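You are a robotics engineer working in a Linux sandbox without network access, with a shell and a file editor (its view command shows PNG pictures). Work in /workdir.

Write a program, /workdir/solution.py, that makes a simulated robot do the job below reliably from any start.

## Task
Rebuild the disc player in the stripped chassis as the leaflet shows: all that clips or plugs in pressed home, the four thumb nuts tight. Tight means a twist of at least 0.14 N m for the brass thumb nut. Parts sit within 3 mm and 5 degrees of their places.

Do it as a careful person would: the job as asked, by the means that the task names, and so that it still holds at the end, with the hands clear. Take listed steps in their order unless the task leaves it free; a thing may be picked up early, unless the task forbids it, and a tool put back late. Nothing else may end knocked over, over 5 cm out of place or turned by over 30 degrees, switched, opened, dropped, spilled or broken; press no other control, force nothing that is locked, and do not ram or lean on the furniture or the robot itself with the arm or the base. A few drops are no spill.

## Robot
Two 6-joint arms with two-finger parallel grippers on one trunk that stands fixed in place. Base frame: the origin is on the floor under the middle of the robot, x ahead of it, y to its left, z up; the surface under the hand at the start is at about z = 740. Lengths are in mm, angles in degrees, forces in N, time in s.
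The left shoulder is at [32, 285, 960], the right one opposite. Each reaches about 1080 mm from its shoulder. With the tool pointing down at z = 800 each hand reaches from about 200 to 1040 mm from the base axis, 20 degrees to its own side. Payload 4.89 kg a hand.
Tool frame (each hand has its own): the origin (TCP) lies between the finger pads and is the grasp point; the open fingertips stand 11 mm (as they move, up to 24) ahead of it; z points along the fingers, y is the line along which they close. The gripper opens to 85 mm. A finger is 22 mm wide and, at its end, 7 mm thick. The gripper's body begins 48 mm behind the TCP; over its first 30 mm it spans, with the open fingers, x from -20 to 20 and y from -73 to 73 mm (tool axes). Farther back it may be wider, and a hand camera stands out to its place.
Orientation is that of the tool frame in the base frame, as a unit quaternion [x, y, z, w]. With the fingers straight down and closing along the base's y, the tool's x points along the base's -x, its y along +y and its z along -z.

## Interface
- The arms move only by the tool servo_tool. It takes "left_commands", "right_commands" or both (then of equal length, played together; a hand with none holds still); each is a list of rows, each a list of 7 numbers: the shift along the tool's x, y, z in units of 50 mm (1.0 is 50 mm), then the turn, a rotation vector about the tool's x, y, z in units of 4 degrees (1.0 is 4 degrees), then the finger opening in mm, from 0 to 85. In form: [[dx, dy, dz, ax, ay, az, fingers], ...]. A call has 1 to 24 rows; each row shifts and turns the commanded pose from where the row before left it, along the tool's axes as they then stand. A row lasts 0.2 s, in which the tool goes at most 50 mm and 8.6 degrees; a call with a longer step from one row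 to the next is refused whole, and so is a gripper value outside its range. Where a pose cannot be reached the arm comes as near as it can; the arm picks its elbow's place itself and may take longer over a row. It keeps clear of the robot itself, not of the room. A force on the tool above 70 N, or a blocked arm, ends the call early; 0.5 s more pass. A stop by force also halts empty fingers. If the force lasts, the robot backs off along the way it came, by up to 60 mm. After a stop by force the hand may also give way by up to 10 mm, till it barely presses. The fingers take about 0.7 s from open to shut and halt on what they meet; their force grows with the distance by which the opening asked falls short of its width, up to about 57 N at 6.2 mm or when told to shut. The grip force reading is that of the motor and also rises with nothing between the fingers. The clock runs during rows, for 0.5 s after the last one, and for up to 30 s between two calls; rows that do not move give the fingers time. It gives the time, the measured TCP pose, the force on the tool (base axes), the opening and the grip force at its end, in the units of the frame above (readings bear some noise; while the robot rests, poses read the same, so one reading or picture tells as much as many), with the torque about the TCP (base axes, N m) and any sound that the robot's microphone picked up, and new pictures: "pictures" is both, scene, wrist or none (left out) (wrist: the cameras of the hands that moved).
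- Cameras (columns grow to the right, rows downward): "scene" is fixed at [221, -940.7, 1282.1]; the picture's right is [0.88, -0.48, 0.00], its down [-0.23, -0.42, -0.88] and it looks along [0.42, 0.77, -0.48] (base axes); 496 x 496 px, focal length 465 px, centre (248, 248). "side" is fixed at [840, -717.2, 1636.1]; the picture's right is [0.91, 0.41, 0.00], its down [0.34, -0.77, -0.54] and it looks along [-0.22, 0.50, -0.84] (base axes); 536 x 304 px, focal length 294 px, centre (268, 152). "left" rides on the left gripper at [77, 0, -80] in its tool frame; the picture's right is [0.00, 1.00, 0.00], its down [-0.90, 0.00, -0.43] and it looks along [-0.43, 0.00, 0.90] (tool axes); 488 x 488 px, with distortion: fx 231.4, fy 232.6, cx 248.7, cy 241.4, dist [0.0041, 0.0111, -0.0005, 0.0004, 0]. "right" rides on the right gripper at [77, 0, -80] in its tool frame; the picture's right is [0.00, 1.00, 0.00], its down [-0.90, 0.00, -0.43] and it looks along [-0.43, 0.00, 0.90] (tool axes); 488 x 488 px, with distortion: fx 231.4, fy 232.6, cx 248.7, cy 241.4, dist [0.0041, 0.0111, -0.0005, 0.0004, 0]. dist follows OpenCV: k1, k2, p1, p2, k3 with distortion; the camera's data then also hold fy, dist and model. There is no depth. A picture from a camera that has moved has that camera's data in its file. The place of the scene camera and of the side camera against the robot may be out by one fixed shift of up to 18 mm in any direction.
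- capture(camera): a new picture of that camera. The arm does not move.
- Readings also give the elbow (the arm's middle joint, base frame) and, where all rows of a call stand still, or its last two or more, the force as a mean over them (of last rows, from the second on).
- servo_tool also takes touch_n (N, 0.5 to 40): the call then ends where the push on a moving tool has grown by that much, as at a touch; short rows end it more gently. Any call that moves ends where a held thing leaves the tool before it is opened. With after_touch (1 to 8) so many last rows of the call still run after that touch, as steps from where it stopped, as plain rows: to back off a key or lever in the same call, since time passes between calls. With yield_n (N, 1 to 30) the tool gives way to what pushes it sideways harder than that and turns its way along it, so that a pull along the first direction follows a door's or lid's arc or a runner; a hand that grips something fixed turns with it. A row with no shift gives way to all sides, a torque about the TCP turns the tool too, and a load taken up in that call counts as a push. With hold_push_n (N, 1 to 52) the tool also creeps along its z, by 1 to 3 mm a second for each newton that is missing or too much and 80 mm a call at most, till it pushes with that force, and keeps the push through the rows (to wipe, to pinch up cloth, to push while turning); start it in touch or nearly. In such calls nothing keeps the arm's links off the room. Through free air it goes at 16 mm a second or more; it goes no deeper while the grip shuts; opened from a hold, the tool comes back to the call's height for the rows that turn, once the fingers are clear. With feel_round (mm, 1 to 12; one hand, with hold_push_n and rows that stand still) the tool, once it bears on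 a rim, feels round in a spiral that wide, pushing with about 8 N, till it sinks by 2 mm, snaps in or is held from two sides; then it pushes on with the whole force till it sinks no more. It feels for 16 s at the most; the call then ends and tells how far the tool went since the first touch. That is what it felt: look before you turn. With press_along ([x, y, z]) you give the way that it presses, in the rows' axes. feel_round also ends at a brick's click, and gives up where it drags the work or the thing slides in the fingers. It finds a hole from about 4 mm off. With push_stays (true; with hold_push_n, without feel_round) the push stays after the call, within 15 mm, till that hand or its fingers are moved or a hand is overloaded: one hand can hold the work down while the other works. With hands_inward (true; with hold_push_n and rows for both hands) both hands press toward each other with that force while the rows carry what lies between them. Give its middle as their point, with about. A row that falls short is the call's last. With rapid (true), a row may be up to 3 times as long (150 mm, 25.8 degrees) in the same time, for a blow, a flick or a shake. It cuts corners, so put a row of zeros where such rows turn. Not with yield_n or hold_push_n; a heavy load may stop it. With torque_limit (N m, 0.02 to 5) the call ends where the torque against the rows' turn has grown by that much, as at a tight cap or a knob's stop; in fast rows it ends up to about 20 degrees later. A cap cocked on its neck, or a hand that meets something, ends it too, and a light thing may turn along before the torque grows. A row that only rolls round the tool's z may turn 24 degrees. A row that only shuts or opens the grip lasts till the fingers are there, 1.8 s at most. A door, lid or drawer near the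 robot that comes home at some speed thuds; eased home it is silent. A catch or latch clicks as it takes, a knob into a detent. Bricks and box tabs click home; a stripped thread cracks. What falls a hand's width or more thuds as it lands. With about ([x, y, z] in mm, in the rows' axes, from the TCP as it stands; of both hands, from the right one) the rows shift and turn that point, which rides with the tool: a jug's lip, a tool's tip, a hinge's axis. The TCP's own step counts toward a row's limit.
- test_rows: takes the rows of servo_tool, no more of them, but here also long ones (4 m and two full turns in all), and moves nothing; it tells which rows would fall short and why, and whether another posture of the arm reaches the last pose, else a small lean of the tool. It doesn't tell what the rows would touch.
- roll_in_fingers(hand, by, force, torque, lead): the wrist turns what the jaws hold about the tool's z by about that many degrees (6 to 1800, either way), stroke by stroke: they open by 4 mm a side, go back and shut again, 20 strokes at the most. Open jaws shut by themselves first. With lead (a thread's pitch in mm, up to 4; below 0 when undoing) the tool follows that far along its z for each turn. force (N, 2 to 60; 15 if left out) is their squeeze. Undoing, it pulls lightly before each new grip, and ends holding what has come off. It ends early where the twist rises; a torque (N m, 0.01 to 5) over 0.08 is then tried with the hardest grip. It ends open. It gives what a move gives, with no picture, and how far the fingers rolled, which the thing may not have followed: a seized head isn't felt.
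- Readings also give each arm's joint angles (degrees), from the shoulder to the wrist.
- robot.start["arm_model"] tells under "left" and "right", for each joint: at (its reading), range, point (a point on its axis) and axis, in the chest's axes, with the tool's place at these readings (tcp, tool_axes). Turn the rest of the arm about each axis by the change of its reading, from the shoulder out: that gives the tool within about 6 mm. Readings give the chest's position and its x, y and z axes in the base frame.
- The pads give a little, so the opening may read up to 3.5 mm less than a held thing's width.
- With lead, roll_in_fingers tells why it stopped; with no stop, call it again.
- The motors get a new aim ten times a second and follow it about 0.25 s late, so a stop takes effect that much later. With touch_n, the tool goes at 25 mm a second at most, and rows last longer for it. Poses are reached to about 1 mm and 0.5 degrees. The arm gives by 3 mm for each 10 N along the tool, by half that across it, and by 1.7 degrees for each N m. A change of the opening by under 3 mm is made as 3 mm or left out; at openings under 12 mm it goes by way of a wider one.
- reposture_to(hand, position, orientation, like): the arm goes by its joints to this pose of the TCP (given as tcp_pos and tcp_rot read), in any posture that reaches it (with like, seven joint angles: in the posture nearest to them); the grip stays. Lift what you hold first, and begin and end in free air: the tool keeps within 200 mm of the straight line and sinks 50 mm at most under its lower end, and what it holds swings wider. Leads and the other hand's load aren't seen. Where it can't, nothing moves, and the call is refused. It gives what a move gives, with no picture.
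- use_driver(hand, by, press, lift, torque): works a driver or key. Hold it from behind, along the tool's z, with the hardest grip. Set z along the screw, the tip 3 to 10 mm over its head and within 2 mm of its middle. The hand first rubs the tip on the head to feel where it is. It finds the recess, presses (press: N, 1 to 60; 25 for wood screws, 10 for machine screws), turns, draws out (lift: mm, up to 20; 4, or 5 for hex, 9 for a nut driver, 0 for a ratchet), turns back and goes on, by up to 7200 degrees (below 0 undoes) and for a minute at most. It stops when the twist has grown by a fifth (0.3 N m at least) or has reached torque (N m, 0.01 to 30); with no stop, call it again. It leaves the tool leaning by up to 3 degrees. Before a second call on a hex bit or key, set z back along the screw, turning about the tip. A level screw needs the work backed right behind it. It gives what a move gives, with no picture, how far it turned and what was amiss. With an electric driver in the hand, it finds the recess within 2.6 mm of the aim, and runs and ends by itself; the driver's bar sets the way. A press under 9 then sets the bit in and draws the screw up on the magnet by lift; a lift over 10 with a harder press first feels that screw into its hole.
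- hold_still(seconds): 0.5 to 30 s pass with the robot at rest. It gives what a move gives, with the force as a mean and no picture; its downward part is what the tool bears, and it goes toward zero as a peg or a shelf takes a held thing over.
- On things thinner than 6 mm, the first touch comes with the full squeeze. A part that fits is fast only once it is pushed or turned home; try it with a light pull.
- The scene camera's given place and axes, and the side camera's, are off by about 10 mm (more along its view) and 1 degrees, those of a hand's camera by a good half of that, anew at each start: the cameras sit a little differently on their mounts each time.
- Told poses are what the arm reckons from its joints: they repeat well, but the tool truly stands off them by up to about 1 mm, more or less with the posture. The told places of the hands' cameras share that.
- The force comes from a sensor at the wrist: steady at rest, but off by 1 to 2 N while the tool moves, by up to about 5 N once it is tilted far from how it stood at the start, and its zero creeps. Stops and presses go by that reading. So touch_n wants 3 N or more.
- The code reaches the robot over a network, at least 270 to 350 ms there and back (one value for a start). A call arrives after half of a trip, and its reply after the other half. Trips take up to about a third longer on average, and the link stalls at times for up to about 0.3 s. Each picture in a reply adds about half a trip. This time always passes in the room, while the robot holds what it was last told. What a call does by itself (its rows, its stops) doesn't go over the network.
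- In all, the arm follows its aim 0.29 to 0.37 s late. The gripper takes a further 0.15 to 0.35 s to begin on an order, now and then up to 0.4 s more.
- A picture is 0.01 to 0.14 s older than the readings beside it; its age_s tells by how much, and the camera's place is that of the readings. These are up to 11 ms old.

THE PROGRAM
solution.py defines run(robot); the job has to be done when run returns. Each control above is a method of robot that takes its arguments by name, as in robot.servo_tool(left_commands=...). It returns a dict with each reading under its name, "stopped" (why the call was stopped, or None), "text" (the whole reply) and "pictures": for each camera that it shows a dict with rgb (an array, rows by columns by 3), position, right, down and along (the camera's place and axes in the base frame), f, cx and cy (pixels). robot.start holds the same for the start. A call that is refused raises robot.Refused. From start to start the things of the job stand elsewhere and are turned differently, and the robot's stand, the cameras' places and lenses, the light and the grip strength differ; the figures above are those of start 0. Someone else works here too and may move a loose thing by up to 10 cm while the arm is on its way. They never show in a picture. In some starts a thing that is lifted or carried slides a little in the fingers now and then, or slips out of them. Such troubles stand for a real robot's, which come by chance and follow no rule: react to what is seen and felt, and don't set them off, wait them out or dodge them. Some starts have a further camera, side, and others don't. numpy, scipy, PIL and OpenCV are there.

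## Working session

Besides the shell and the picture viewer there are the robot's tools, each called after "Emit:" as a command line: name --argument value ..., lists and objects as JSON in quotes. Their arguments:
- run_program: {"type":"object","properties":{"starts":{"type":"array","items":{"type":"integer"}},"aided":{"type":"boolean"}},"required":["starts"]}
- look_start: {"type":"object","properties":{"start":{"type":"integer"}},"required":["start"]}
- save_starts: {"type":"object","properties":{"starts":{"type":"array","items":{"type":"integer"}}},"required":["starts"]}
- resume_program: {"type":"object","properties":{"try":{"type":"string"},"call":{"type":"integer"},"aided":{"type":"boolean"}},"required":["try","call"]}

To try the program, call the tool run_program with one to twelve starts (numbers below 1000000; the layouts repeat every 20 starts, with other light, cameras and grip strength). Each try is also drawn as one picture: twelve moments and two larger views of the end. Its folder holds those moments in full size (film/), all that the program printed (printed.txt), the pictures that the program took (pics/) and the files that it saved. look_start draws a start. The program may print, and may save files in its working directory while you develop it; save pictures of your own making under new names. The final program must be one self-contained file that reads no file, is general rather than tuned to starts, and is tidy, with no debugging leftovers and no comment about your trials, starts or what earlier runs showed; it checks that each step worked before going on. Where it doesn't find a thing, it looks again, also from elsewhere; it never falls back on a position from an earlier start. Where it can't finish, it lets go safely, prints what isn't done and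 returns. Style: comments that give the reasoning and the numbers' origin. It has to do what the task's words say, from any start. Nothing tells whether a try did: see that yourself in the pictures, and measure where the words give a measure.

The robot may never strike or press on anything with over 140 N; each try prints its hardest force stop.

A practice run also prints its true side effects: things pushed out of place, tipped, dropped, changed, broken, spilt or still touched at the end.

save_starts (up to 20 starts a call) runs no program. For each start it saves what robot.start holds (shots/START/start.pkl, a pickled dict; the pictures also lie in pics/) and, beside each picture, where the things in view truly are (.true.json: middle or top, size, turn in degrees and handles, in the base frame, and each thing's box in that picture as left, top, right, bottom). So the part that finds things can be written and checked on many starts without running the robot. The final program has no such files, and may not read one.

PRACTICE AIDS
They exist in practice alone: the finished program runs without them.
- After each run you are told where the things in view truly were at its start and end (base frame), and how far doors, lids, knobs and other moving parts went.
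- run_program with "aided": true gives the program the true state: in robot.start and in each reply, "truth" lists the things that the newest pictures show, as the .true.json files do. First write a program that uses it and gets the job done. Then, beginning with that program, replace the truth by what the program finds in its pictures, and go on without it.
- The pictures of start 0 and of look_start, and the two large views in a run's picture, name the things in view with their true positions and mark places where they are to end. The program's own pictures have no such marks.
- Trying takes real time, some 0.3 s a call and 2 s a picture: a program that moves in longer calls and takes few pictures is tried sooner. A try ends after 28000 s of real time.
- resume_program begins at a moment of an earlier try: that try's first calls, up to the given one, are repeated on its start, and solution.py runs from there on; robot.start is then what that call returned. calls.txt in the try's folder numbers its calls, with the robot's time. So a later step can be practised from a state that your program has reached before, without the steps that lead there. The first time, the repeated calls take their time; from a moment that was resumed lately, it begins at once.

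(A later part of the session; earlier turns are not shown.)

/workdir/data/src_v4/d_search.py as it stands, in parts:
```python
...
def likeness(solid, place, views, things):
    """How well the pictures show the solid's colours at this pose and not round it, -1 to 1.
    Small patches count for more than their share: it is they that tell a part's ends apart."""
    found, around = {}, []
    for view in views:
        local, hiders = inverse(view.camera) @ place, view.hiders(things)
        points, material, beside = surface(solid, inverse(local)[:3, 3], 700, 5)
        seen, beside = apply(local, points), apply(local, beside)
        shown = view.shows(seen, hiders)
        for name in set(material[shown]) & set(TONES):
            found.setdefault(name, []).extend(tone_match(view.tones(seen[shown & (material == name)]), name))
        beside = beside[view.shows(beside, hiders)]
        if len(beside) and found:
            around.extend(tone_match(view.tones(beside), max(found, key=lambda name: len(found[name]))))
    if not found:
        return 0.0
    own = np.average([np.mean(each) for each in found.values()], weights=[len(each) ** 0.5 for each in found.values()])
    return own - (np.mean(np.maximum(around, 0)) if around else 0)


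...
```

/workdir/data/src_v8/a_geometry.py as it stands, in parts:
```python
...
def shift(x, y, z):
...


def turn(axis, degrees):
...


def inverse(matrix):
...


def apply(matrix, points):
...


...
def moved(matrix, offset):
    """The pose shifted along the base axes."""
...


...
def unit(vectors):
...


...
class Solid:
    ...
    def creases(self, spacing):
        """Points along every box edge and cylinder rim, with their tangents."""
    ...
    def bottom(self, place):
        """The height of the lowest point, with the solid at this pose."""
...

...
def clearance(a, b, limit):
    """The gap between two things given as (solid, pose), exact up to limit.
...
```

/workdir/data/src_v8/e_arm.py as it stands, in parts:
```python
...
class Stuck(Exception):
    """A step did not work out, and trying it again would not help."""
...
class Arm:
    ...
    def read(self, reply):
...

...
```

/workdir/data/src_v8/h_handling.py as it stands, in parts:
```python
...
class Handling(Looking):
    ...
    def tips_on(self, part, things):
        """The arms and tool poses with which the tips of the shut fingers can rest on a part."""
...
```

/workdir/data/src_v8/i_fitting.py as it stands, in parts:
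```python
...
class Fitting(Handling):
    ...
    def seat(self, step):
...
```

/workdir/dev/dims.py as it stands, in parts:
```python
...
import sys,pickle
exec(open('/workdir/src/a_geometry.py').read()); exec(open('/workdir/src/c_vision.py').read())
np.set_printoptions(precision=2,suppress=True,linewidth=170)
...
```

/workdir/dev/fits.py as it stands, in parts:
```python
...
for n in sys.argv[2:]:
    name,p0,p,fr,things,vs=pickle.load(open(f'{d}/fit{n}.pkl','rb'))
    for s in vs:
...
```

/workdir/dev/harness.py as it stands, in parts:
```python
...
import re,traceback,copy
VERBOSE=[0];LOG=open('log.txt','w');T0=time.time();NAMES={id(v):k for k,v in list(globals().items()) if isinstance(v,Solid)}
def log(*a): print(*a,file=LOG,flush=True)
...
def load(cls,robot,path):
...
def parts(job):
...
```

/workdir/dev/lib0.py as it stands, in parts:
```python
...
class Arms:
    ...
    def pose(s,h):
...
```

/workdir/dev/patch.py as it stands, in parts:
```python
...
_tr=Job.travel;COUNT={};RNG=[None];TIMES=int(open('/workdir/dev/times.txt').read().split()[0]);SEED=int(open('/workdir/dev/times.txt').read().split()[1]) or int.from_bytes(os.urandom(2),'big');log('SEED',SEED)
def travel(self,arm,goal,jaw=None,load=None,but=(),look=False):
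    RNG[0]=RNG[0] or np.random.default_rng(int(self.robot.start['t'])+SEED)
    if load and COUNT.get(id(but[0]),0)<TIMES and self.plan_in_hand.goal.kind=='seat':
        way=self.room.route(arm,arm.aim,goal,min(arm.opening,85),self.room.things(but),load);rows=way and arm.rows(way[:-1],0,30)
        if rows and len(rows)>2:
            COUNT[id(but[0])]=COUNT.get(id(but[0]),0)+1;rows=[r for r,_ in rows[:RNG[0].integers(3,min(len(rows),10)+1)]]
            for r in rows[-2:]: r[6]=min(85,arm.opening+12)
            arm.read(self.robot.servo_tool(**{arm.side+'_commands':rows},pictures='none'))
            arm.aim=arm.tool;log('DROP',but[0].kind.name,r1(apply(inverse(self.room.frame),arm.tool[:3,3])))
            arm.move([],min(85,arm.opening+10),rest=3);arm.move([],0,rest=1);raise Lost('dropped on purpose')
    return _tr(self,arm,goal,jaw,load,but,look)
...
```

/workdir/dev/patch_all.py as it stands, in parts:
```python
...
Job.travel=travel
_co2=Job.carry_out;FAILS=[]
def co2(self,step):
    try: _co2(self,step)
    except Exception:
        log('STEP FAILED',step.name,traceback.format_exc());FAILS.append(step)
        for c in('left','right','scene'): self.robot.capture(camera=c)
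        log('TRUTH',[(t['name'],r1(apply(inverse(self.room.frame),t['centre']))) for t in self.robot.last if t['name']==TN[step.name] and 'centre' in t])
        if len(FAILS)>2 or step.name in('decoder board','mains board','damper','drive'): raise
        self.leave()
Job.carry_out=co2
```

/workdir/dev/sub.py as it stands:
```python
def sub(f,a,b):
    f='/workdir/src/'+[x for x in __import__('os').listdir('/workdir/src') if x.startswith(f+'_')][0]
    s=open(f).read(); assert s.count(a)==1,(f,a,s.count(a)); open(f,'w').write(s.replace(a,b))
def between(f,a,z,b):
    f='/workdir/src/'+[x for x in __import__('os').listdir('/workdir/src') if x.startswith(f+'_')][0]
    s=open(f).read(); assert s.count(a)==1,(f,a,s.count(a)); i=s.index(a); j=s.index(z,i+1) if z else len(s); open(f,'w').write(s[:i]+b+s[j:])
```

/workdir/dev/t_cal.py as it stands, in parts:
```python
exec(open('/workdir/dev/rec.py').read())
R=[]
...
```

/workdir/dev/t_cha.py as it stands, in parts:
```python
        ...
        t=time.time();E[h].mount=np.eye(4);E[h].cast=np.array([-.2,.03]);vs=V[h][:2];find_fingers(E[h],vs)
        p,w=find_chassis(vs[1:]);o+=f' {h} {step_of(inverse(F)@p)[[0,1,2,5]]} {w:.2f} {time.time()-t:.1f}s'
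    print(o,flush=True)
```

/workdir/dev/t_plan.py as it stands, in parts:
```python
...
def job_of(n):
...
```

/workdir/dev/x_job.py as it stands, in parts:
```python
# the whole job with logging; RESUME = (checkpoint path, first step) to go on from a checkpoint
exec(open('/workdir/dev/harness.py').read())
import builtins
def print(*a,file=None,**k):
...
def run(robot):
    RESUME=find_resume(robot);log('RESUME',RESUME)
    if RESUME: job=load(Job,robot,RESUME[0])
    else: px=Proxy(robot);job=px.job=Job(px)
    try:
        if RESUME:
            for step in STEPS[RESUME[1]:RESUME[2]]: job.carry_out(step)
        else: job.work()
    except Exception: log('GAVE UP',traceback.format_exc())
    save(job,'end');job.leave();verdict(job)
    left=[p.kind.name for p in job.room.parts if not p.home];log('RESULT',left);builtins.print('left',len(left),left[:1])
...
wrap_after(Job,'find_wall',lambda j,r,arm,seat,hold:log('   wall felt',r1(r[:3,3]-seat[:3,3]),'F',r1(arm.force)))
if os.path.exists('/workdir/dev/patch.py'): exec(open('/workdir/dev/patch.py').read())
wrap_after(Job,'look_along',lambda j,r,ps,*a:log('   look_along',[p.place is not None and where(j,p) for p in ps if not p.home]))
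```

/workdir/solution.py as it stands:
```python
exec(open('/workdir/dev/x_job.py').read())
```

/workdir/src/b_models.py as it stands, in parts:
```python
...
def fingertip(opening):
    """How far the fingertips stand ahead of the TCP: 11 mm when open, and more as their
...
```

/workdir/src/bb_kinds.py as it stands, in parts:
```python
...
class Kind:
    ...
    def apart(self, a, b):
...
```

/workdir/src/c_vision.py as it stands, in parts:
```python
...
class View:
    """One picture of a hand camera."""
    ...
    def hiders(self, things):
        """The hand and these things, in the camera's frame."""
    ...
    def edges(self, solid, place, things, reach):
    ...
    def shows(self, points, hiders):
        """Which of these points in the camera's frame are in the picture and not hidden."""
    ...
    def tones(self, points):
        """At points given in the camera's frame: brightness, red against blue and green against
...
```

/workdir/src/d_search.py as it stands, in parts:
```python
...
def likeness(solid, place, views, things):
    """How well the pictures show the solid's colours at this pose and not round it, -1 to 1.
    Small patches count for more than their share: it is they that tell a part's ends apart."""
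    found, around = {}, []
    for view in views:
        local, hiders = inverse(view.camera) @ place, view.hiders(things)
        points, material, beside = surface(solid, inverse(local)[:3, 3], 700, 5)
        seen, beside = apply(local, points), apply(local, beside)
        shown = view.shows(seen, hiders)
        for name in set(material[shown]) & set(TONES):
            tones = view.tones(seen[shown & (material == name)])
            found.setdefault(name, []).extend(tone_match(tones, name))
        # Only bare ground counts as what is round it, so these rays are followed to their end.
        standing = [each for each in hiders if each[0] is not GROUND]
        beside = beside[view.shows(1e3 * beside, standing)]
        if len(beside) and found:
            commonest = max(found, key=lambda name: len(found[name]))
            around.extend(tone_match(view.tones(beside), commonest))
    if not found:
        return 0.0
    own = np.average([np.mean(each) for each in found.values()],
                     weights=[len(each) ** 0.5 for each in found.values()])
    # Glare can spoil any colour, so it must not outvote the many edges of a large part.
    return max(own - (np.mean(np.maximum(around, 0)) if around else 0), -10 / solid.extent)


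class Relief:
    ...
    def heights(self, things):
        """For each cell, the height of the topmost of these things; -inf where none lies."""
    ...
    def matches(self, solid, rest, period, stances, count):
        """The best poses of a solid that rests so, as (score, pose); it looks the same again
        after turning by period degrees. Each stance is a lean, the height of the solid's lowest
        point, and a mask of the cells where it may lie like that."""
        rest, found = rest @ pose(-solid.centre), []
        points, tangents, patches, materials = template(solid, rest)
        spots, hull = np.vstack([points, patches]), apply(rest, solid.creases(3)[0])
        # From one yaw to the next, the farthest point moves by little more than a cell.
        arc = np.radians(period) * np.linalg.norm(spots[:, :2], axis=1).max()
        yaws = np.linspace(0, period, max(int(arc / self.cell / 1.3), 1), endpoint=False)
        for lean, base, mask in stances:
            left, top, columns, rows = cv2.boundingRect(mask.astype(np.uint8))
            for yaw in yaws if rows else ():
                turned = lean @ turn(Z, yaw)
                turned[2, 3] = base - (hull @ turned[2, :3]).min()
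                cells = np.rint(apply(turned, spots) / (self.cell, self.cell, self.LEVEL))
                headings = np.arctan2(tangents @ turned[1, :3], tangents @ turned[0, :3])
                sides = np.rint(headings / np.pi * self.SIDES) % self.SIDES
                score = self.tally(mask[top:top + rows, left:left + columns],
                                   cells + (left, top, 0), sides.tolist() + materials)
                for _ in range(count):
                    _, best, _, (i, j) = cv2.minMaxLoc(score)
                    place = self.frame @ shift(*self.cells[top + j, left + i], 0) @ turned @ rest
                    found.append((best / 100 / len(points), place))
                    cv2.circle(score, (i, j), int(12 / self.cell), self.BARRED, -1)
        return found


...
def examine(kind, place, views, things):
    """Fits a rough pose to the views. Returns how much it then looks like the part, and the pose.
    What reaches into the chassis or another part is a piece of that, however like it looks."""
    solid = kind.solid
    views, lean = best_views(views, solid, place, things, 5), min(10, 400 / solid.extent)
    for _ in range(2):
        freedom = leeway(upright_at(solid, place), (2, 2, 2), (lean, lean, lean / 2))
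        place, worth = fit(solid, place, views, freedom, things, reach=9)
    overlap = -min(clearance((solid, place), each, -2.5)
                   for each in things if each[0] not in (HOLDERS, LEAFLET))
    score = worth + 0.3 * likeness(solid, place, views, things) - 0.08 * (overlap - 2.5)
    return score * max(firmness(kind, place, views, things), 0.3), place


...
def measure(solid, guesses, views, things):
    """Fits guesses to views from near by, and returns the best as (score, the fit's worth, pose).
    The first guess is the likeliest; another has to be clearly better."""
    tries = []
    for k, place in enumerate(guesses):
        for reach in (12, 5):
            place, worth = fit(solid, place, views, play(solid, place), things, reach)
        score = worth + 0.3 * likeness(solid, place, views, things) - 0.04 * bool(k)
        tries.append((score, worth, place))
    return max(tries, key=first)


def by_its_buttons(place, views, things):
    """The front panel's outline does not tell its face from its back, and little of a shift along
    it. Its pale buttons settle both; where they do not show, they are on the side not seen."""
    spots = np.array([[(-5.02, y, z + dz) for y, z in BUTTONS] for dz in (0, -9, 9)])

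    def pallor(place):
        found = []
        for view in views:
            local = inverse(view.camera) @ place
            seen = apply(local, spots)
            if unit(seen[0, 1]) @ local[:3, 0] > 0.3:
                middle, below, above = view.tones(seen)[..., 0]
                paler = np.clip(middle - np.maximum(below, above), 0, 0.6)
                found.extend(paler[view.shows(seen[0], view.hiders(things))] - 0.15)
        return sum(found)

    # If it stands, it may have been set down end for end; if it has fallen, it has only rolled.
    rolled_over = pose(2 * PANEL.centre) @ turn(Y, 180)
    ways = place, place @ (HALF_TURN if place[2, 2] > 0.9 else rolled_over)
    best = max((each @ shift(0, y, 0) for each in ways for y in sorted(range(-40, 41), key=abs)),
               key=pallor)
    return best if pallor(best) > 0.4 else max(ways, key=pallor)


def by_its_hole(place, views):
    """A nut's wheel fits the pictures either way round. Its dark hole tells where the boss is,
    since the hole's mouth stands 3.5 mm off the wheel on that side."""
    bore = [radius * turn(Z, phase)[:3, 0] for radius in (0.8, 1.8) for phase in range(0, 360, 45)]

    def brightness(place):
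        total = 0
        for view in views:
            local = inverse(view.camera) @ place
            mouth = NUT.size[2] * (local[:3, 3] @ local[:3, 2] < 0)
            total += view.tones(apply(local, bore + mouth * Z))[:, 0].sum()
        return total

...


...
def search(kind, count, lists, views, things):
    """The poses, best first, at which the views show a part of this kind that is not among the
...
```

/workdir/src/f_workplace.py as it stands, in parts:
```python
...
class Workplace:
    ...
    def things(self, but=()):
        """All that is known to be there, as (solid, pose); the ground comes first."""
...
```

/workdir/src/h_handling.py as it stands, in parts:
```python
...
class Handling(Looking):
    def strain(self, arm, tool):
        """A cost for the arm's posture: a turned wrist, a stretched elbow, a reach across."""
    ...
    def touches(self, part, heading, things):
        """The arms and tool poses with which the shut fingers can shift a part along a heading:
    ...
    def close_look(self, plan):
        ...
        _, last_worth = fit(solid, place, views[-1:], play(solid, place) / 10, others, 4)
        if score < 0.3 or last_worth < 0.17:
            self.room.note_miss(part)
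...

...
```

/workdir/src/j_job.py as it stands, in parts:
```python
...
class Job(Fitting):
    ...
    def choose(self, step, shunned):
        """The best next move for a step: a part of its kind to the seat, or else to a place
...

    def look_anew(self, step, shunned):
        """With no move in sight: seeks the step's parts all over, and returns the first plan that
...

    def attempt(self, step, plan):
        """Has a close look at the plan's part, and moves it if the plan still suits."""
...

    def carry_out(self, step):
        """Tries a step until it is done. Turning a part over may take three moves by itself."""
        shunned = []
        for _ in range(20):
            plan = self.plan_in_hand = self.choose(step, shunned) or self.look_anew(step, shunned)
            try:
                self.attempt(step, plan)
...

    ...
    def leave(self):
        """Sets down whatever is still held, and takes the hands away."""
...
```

```bash
cd /workdir && python3 - <<'E'
exec(open('dev/sub.py').read())
sub('d',"""    # Glare can spoil any colour, so it must not outvote the many edges of a large part.
    return max(own - (np.mean(np.maximum(around, 0)) if around else 0), -10 / solid.extent)
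""","""    return own - (np.mean(np.maximum(around, 0)) if around else 0)
""")
sub('d',"""        score = worth + 0.3 * likeness(solid, place, views, things) - 0.04 * bool(k)
        tries.append((score, worth, place))
""","""        # Glare can spoil the colours of two views, and must not outvote a large part's many edges.
        colours = max(likeness(solid, place, views, things), -10 / solid.extent)
        tries.append((worth + 0.3 * colours - 0.04 * bool(k), worth, place))
""")
sub('d',"""                turned[2, 3] = base - (hull @ turned[2, :3]).min()
""","""                heights = hull @ turned[2, :3]
                if np.ptp(heights) > 90:  # nothing here is high enough to prop it up so
                    continue
                turned[2, 3] = base - heights.min()
""")
sub('d',"""    What reaches into the chassis or another part is a piece of that, however like it looks.\"\"\"""","""    What reaches into the bench or another thing is no part, however like it looks.\"\"\"""")
sub('d',"""    overlap = -min(clearance((solid, place), each, -2.5)
                   for each in things if each[0] not in (HOLDERS, LEAFLET))
""","""    overlap = -min(solid.bottom(place) - BENCH, *(clearance((solid, place), each, -2.5)
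                   for each in things if each[0] not in (HOLDERS, LEAFLET)))
""")
between('d',"def by_its_buttons(","def by_its_hole(",'''def by_its_buttons(place, views, things):
    """The front panel's outline does not tell which way round it is, and little of a shift along
    it. Its pale buttons settle both; where they fail to show, they are on the side not seen."""
    spots = np.array([[(-5.02, y, z + dz) for y, z in BUTTONS] for dz in (0, -9, 9)])

    def evidence(place):
        total = 0.3 * (place[1, 1] + place[2, 2])  # in doubt, it is turned as in its holder
        for view in views:
            local = inverse(view.camera) @ place
            seen = apply(local, spots)
            if unit(seen[0, 1]) @ local[:3, 0] > 0.3:
                middle, below, above = view.tones(seen)[..., 0]
                shown = view.shows(np.vstack(seen), view.hiders(things)).reshape(3, -1).all(0)
                total += (np.clip(middle - np.maximum(below, above), 0, 0.6) - 0.15) @ shown
        return total

    middle = pose(PANEL.centre)
    ways = [place] + [place @ middle @ turn(axis, 180) @ inverse(middle) for axis in (X, Y, Z)]
    near = max(ways, key=evidence)
    best = max((each @ shift(0, y, 0) for each in ways for y in range(-40, 41, 2)), key=evidence)
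    return best if evidence(best) > max(evidence(near) + 0.4, 1) else near


''')
sub('h',"if score < 0.3 or last_worth < 0.17:","if score < 0.3 or worth < 0.27 or last_worth < 0.17:")
between('j',"    def look_anew(","    def attempt(",'''    def look_anew(self, step, shunned, searches):
        """With no move in sight: seeks the step's parts where they seemed to be, then all over, and
        returns the first plan that comes of it. What cannot be moved may be something else."""
        loose = self.loose(step)
        closer = [functools.partial(self.look_round, loose, part.place[:3, 3])
                  for part in loose if part.place is not None]
        for look in closer + searches:
            if look in searches:  # if its find proves false, the other searches come first
                searches.append(searches.pop(0))
            for part in loose:
                part.place = None
            with contextlib.suppress(Trouble):
                look()
            if plan := self.choose(step, shunned):
                return plan
        raise Stuck("it was not found, or cannot be taken as it lies")

''')
sub('j',"""        shunned = []
        for _ in range(20):
            plan = self.plan_in_hand = self.choose(step, shunned) or self.look_anew(step, shunned)
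""","""        loose, shunned = self.loose(step), []
        searches = self.searches(loose, 170) + self.searches(loose, 260)
        for _ in range(20):
            plan = self.choose(step, shunned) or self.look_anew(step, shunned, searches)
            self.plan_in_hand = plan
""")
s=open('dev/harness.py').read()
s=s.replace("            s.n+=1\n","            s.n+=1\n            if time.time()-T0>CAP[0]: CAP[0]+=300;raise Stuck('dev time cap')\n").replace("VERBOSE=[0];","CAP=[1e9];VERBOSE=[0];")
open('dev/harness.py','w').write(s)
s=open('dev/x_job.py').read()
s=s.replace("    if RESUME: job=load","    CAP[0]=900 if RESUME else 4500\n    if RESUME: job=load")
open('dev/x_job.py','w').write(s)
E
cat > /tmp/t3.py <<'E'
exec(open('/workdir/dev/rec.py').read())
import re
src=open('/workdir/src/d_search.py').read();i=src.index('def by_its_buttons');j=src.index('def by_its_hole')
exec(src[i:j].replace('def by_its_buttons','def bb').replace('    return best if','    return [round(float(evidence(w)),1) for w in ways+[best]],best if'))
for f in sorted(_g.glob('/workdir/runs/03[89]*/log.txt')+_g.glob('/workdir/runs/04[12]*/log.txt')):
    L=open(f).read().split('\n');d=os.path.dirname(f)
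    for i,l in enumerate(L):
        if l.startswith('   seen') and 'PANEL 4' in L[i-1]:
            n=re.search(r'#(\d+)',L[i-1])[1];name,p0,p,fr,things,vs=pickle.load(open(f'{d}/fit{n}.pkl','rb'));V=[]
            for s in vs:
                e=Eye(None);vars(e).update(s['eye']);pic=dict(rgb=cv2.imdecode(s['rgb'],1))
                v=View.__new__(View);vars(v).update(s);v.eye=e;v.rgb=pic['rgb'];v.cache={};V.append(v)
                exec(re.search(r'self\.smooth = .*?\n(?=        self|\n)',open('/workdir/src/c_vision.py').read(),re.S)[0].replace('self.','v.'))
            p=p if p[1,1]>0 else p@HALF_TURN;t=time.time()
            ev,q=bb(p,V,[(globals()[a],b) for a,b in things if a]);print(d[-12:],ev,np.round(apart(p,q)),f'{time.time()-t:.1f}s')
E
grep -n "smooth" src/c_vision.py | head -3; python3 /tmp/t3.py 2>&1 | tail -40
```

```text
17:        self.smooth = cv2.GaussianBlur(self.rgb.astype(np.uint16) * 256, (0, 0), 0.6)
85:        return sample(self.smooth, pixels) / np.float32(256)
Traceback (most recent call last):
  File "/tmp/t3.py", line 13, in <module>
    exec(re.search(r'self\.smooth = .*?\n(?=        self|\n)',open('/workdir/src/c_vision.py').read(),re.S)[0].replace('self.','v.'))
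    ~~~~^^^^^^^^^^^^^^^^^^^^^^^^^^^^^^^^^^^^^^^^^^^^^^^^^^^^^^^^^^^^^^^^^^^^^^^^^^^^^^^^^^^^^^^^^^^^^^^^^^^^^^^^^^^^^^^^^^^^^^^^^^^^^
  File "<string>", line 3
    below_fingers = v.rgb[len(v.rgb) // 3::4, ::4]
IndentationError: unexpected indent
```

```bash
cd /workdir && sed -i 's/^                exec(re.search.*/                v.smooth = cv2.GaussianBlur(v.rgb.astype(np.uint16) * 256, (0, 0), 0.6)/' /tmp/t3.py && python3 /tmp/t3.py 2>&1 | tail -40
```

```text
038_start116 [2.4, -1.3, 0.0, -0.0, 2.4] [0. 0.] 0.2s
038_start117 [2.4, -1.3, -0.0, 0.0, 2.4] [0. 0.] 0.2s
038_start118 [2.4, -1.2, -0.0, 0.0, 2.4] [0. 0.] 0.2s
038_start119 [2.4, -1.3, -0.0, 0.0, 2.4] [0. 0.] 0.2s
038_start120 [2.4, -1.1, 0.0, -0.0, 2.4] [0. 0.] 0.2s
038_start121 [2.4, -1.2, -0.0, 0.0, 2.4] [0. 0.] 0.2s
038_start122 [2.4, -1.3, -0.0, 0.0, 2.4] [0. 0.] 0.2s
038_start123 [2.4, -1.3, -0.0, 0.0, 2.4] [0. 0.] 0.2s
038_start124 [2.4, -1.3, -0.0, 0.0, 2.4] [0. 0.] 0.2s
038_start125 [2.4, -1.3, -0.0, 0.0, 2.4] [0. 0.] 0.2s
039_start126 [2.4, -1.3, -0.0, 0.0, 2.4] [0. 0.] 0.2s
039_start128 [2.4, -1.2, -0.0, 0.0, 2.4] [0. 0.] 0.2s
039_start131 [2.4, -1.3, -0.0, 0.0, 2.4] [0. 0.] 0.2s
039_start132 [2.4, -1.2, 0.0, -0.0, 2.4] [0. 0.] 0.2s
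039_start132 [2.4, -1.2, 0.0, -0.0, 2.4] [0. 0.] 0.2s
039_start133 [2.4, -1.4, 0.0, -0.0, 2.4] [0. 0.] 0.2s
039_start133 [0.0, -1.3, -0.0, 0.0, 0.1] [0. 0.] 0.2s
039_start133 [-1.0, -1.3, -0.0, 0.0, 0.0] [  0. 180.] 0.2s
039_start133 [-0.0, -1.3, -0.0, 0.0, 0.0] [  0. 180.] 0.2s
039_start134 [2.4, -1.3, -0.0, 0.0, 2.4] [0. 0.] 0.2s
039_start134 [2.4, -1.6, -0.0, 0.0, 2.4] [0. 0.] 0.2s
039_start135 [2.4, -1.3, -0.0, 0.0, 2.4] [0. 0.] 0.2s
039_start135 [0.0, -1.3, -0.0, 0.0, 0.1] [0. 0.] 0.2s
039_start137 [2.4, -1.2, -0.0, 0.0, 2.4] [0. 0.] 0.2s
039_start137 [4.0, -1.8, -0.0, 0.0, 4.1] [0. 0.] 0.3s
039_start137 [4.1, -1.8, -0.0, 0.0, 4.1] [0. 0.] 0.3s
039_start137 [4.1, -1.8, -0.0, 0.0, 4.1] [0. 0.] 0.3s
039_start137 [4.1, -1.8, -0.0, 0.0, 4.1] [0. 0.] 0.3s
039_start137 [4.1, -1.8, -0.0, 0.0, 4.1] [0. 0.] 0.3s
039_start137 [4.1, -1.8, -0.0, 0.0, 4.1] [0. 0.] 0.3s
039_start137 [4.1, -1.8, -0.0, 0.0, 4.1] [0. 0.] 0.3s
039_start137 [4.1, -1.8, -0.0, 0.0, 4.1] [0. 0.] 0.3s
039_start137 [4.1, -1.8, -0.0, 0.0, 4.1] [0. 0.] 0.3s
039_start137 [4.1, -1.8, -0.0, 0.0, 4.1] [0. 0.] 0.3s
041_start115 [2.4, -1.3, -0.0, 0.0, 2.4] [0. 0.] 0.2s
041_start115 [2.4, -1.2, -0.0, 0.0, 2.4] [0. 0.] 0.2s
042_start115 [2.4, -1.4, -0.0, 0.0, 2.4] [0. 0.] 0.2s
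042_start115 [2.4, -1.3, -0.0, 0.0, 2.4] [0. 0.] 0.2s
042_start115 [0.6, -1.3, -0.0, 0.0, 0.6] [0. 0.] 0.2s
042_start115 [0.6, -1.3, -0.0, 0.0, 0.6] [0. 0.] 0.2s
```

```bash
cd /workdir && python3 - <<'E'
s=open('dev/patch.py').read()
s=s.replace("    if load and COUNT.get(id(but[0]),0)<TIMES and","    if load and id(but[0]) not in WANT: WANT[id(but[0])]=int(RNG[0].random()+PR.get(but[0].kind.name,0.15))\n    if load and COUNT.get(id(but[0]),0)<WANT[id(but[0])] and")
s=s.replace("def travel(","WANT={};PR={'display':1.3,'front panel':1,'tuner':0.4,'fuse':0.3,'thumb nut':0.2,'damper':0}\ndef travel(",1)
s=s.replace("RNG[0].integers(3,min(len(rows),10)+1)","RNG[0].integers(min(5,len(rows)),min(len(rows),13)+1)")
s+='''
_co2=Job.carry_out
def co2(self,step):
    CAP[0]=min(time.time()-T0+1000,6000)
    try: _co2(self,step)
    except Stuck as e:
        log('GAVE UP step',step.name,e);CAP[0]+=300;self.leave()
        if step.name in('decoder board','mains board','drive') or time.time()-T0>5500: raise
Job.carry_out=co2
'''
open('dev/patch.py','w').write(s)
E
python3 dev/lint.py; cp -r src data/src_v9; (python3 dev/t_plan.py 36 21 22 23 & python3 dev/t_plan.py 30 31 32 33; wait) 2>&1 | cut -c1-250
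```

```text
unused in_the_chassis {'relief'}
unused askew {'relief'}
10 11s  tune:r1h3.4>r0s2.0 damp:l8m7.6>l7m2.8>l0s1.0 brid:r13m1.1>r0s1.5 disp:r4m7.2>r3s3.0
16 12s  fuse:NONE[219,215,-5]z[0.0,0.0,1.0] tune:r1h2.7>r0s3.6
1 11s  fuse:l5m1.9>l0s2.3 tune:r1h4.7>r0s2.0 nut:r3m1.7>r0s1.0 disp:r3s4.1
11 15s  damp:l8m7.5>l7m3.0>l0s0.9 damp:l6m9.1>l7m2.6>l0s1.0 disp:r3s4.1
2 12s  tune:r1h2.9>r0s2.0 disp:r3s4.3
12 10s  tune:r1h3.8>r0s2.0 disp:r4m7.1>r3s3.0
13 9s  cool:r2m1.3>r0s1.0 disp:r3s4.4
3 11s  tune:r1h3.5>r0s2.0 damp:l15m8.7>l7m2.8>l0s1.0 disp:r3s3.0
```

```bash
cd /workdir && SRC=data/src_v8 python3 dev/t_plan.py 36 | cut -c1-200; grep -n "PLAN fuse\|DRAG" runs/038_start116/log.txt runs/039_start136/log.txt | cut -c1-170; sed -n '/def plan_drag/,/def close_views/p' data/src_v8/h_handling.py
```

```text
16 11s  fuse:lNoned2.0>l1s3.1 tune:r1h2.7>r0s3.6
runs/038_start116/log.txt:117:   DRAG [15.0,26.0,0.0]
runs/038_start116/log.txt:118:PLAN fuse 2.3 left open 0 grip None -> drag from [219.1,214.8,-5.0] z[0.2,-0.2,1.0]
runs/038_start116/log.txt:134:PLAN fuse 4.1 left open 44 grip 2 -> seat from [236.2,238.0,-4.8] z[0.0,0.0,1.0]
runs/039_start136/log.txt:136:   DRAG [15.0,26.0,0.0]
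runs/039_start136/log.txt:137:PLAN fuse 1.6 left open 0 grip None -> drag from [219.3,215.4,-3.2] z[0.2,-0.2,1.0]
runs/039_start136/log.txt:153:PLAN fuse 2.4 left open 40 grip 0 -> seat from [235.0,239.9,-3.8] z[0.0,0.0,1.0]
runs/039_start136/log.txt:175:PLAN fuse 6.4 left open 37.0 grip 2 -> seat from [-26.1,140.5,31.0] z[-0.0,0.1,1.0]
runs/039_start136/log.txt:192:PLAN fuse None
runs/039_start136/log.txt:194:   DRAG None
runs/039_start136/log.txt:195:PLAN fuse None
runs/039_start136/log.txt:199:   DRAG None
runs/039_start136/log.txt:200:PLAN fuse None
runs/039_start136/log.txt:891:   DRAG None
runs/039_start136/log.txt:894:   DRAG [0.0,-120.0,0.0]
runs/039_start136/log.txt:909:   DRAG [0.0,-120.0,0.0]
runs/039_start136/log.txt:924:   DRAG [0.0,-120.0,0.0]
runs/039_start136/log.txt:939:   DRAG [0.0,-120.0,0.0]
runs/039_start136/log.txt:954:   DRAG [0.0,-120.0,0.0]
runs/039_start136/log.txt:969:   DRAG [0.0,-120.0,0.0]
runs/039_start136/log.txt:984:   DRAG [0.0,-120.0,0.0]
runs/039_start136/log.txt:999:   DRAG [0.0,-120.0,0.0]
runs/039_start136/log.txt:1014:   DRAG [0.0,-120.0,0.0]
runs/039_start136/log.txt:1029:   DRAG [0.0,-120.0,0.0]
runs/039_start136/log.txt:1044:   DRAG [0.0,-120.0,0.0]
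    def plan_drag(self, part):
        """For a part that no grip suits: a plan to drag it under the tips of the shut fingers to
        where it can be gripped, or at least has more room. None if there is none."""
        solid, lying, things = part.kind.solid, part.place, self.room.things(but=[part])
        touches, goals = self.tips_on(part, things), self.resting_places(part)

        def room(way, things, limit):
            lifted = solid, moved(lying, way + 2 * Z)  # or the ground under it would count
            return min(clearance(lifted, thing, limit) for thing in things)

        def follows(arm, tool, ways):
            return all(self.room.free(arm, moved(tool, way), 0, things, 1) for way in ways)

        plans, far_fetched = [], 100
        for length, heading in itertools.product((30, 70, 120), range(0, 360, 30)):
            if not heading and any(plan.cost < far_fetched for plan in plans):
                break
            ways = [each * turn(Z, heading)[:3, 0] for each in np.linspace(6, length, length // 10)]
            if min(room(way, things, 0) for way in ways) < room(0, things, 0) - 0.3:
                continue
            arm, tool = next((each for each in touches if follows(*each, ways)), (None, None))
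            goal = Goal(moved(lying, ways[-1]), 0, "drag")
            with part.supposed_at(goal.place):
                onward = arm and self.plan(part, goals)
            gain = room(ways[-1], things[1:], 40) - room(0, things[1:], 40)
            if onward or (arm and gain > 3):
                cost = onward.cost if onward else 2 * far_fetched - gain
                plans.append(Plan(cost, part, arm, Grip(inverse(lying) @ tool), lying, 0, goal))
        return cheapest(plans)

    def drag(self, plan):
        """Presses with 4 N: the rubber tips then grip a part better than the bench does."""
        arm, way = plan.arm, (plan.goal.place - plan.start)[:3, 3] * (1, 1, 0)
        self.travel(arm, moved(plan.tool, 12 * Z), 0)
        arm.lower(15, 3)
        arm.move([moved(arm.aim, way)], stride=2, hold_push_n=4)
        arm.move([moved(arm.aim, 25 * Z)], stride=5)
        plan.part.place = None
        self.look_round([plan.part], plan.start[:3, 3] + way / 2)

    def close_views(self, arm, tool):
```

```bash
cd /workdir && sed -n '/def tips_on/,/def plan_drag/p' data/src_v8/h_handling.py; cat > /tmp/t4.py <<'E'
import sys;sys.argv=sys.argv[:1]
exec(open('/workdir/dev/t_plan.py').read())
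job=job_of(36);R=job.room
for k in range(3): R.parts[k].place=job.seat(STEPS[k]);R.parts[k].home=True
p=R.parts[3];th=R.things([p])
T=list(job.touches(p,X,th) if hasattr(job,'touches') else job.tips_on(p,th));print(len(T),[(a.side,t[:3,3].round(),t[:3,0].round(1),round(job.strain(a,t),1)) for a,t in T[:4]])
E
python3 /tmp/t4.py; SRC=data/src_v8 python3 /tmp/t4.py
```

```text
    def tips_on(self, part, things):
        """The arms and tool poses with which the tips of the shut fingers can rest on a part."""
        solid, lying = part.kind.solid, part.place
        middle, top = apply(lying, solid.centre), apply(lying, solid.creases(1)[0])[:, 2].max()
        lengthwise = lying[:3, solid.size.argmax()] * solid.size.max()
        found = []
        for aside, share, yaw in itertools.product((0, -7, 7), (0, -0.25, 0.25), range(0, 360, 15)):
            x, y, _ = middle + share * lengthwise
            tool = shift(x, y, top + fingertip(0)) @ turn(Z, yaw) @ DOWN @ shift(aside, 0, 0)
            found += [(arm, tool) for arm in self.arms.values()
                      if self.strain(arm, tool) < 4 and self.room.free(arm, tool, 0, things, 1.5)]
        return found

    def plan_drag(self, part):
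0 []
3 [('left', array([901., 302., 770.]), array([ 0.3, -1. ,  0. ]), np.float64(0.6)), ('left', array([901., 302., 770.]), array([-0.3,  1. ,  0. ]), np.float64(0.3)), ('left', array([899., 301., 770.]), array([-0.5,  0.9,  0. ]), np.float64(0.2))]
```

```bash
cd /workdir && python3 - <<'E'
exec(open('dev/sub.py').read())
between('h',"        solid, lying, tools = part.kind.solid, part.place, []","        return ((arm, tool)",'''        solid, spin, lying, tools = part.kind.solid, part.kind.spin, part.place, []
        heights = apply(lying, solid.creases(1)[0])[:, 2] + fingertip(0)
        rolls = spin is not None and abs(lying[2, :3] @ spin) < 0.5
        for share in (0, -0.25, 0.25, -0.45, 0.45) if rolls else ():
            x, y, _ = apply(lying, solid.centre + share * spin * solid.size)
            tools += [shift(x, y, heights.max()) @ turn(Z, yaw) @ DOWN @ shift(aside, 0, 0)
                      for aside in (0, -7, 7) for yaw in range(0, 360, 15)]
        x, y, _ = apply(lying, solid.centre)
        for yaw in range(0, 360, 30):
            tools.append(shift(x, y, heights.min() + 2.5) @ turn(Z, yaw) @ DOWN)
            while gap(tools[-1], 0, [(solid, lying)], 3) < 3:
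                tools[-1] = moved(tools[-1], -3 * heading)
''')
E
python3 /tmp/t4.py; python3 dev/t_plan.py 36 | cut -c1-200; python3 dev/lint.py; rm -r data/src_v9; cp -r src data/src_v9
```

```text
6 [('left', array([901., 302., 770.]), array([ 0.3, -1. ,  0. ]), np.float64(0.6)), ('left', array([901., 302., 770.]), array([-0.3,  1. ,  0. ]), np.float64(0.3)), ('left', array([899., 301., 770.]), array([-0.5,  0.9,  0. ]), np.float64(0.2)), ('left', array([906., 306., 770.]), array([ 0.3, -1. ,  0. ]), np.float64(0.6))]
16 15s  fuse:lNones2.1>l5m2.1>l0s2.3 tune:r1h2.7>r0s3.6
unused in_the_chassis {'relief'}
unused askew {'relief'}
```

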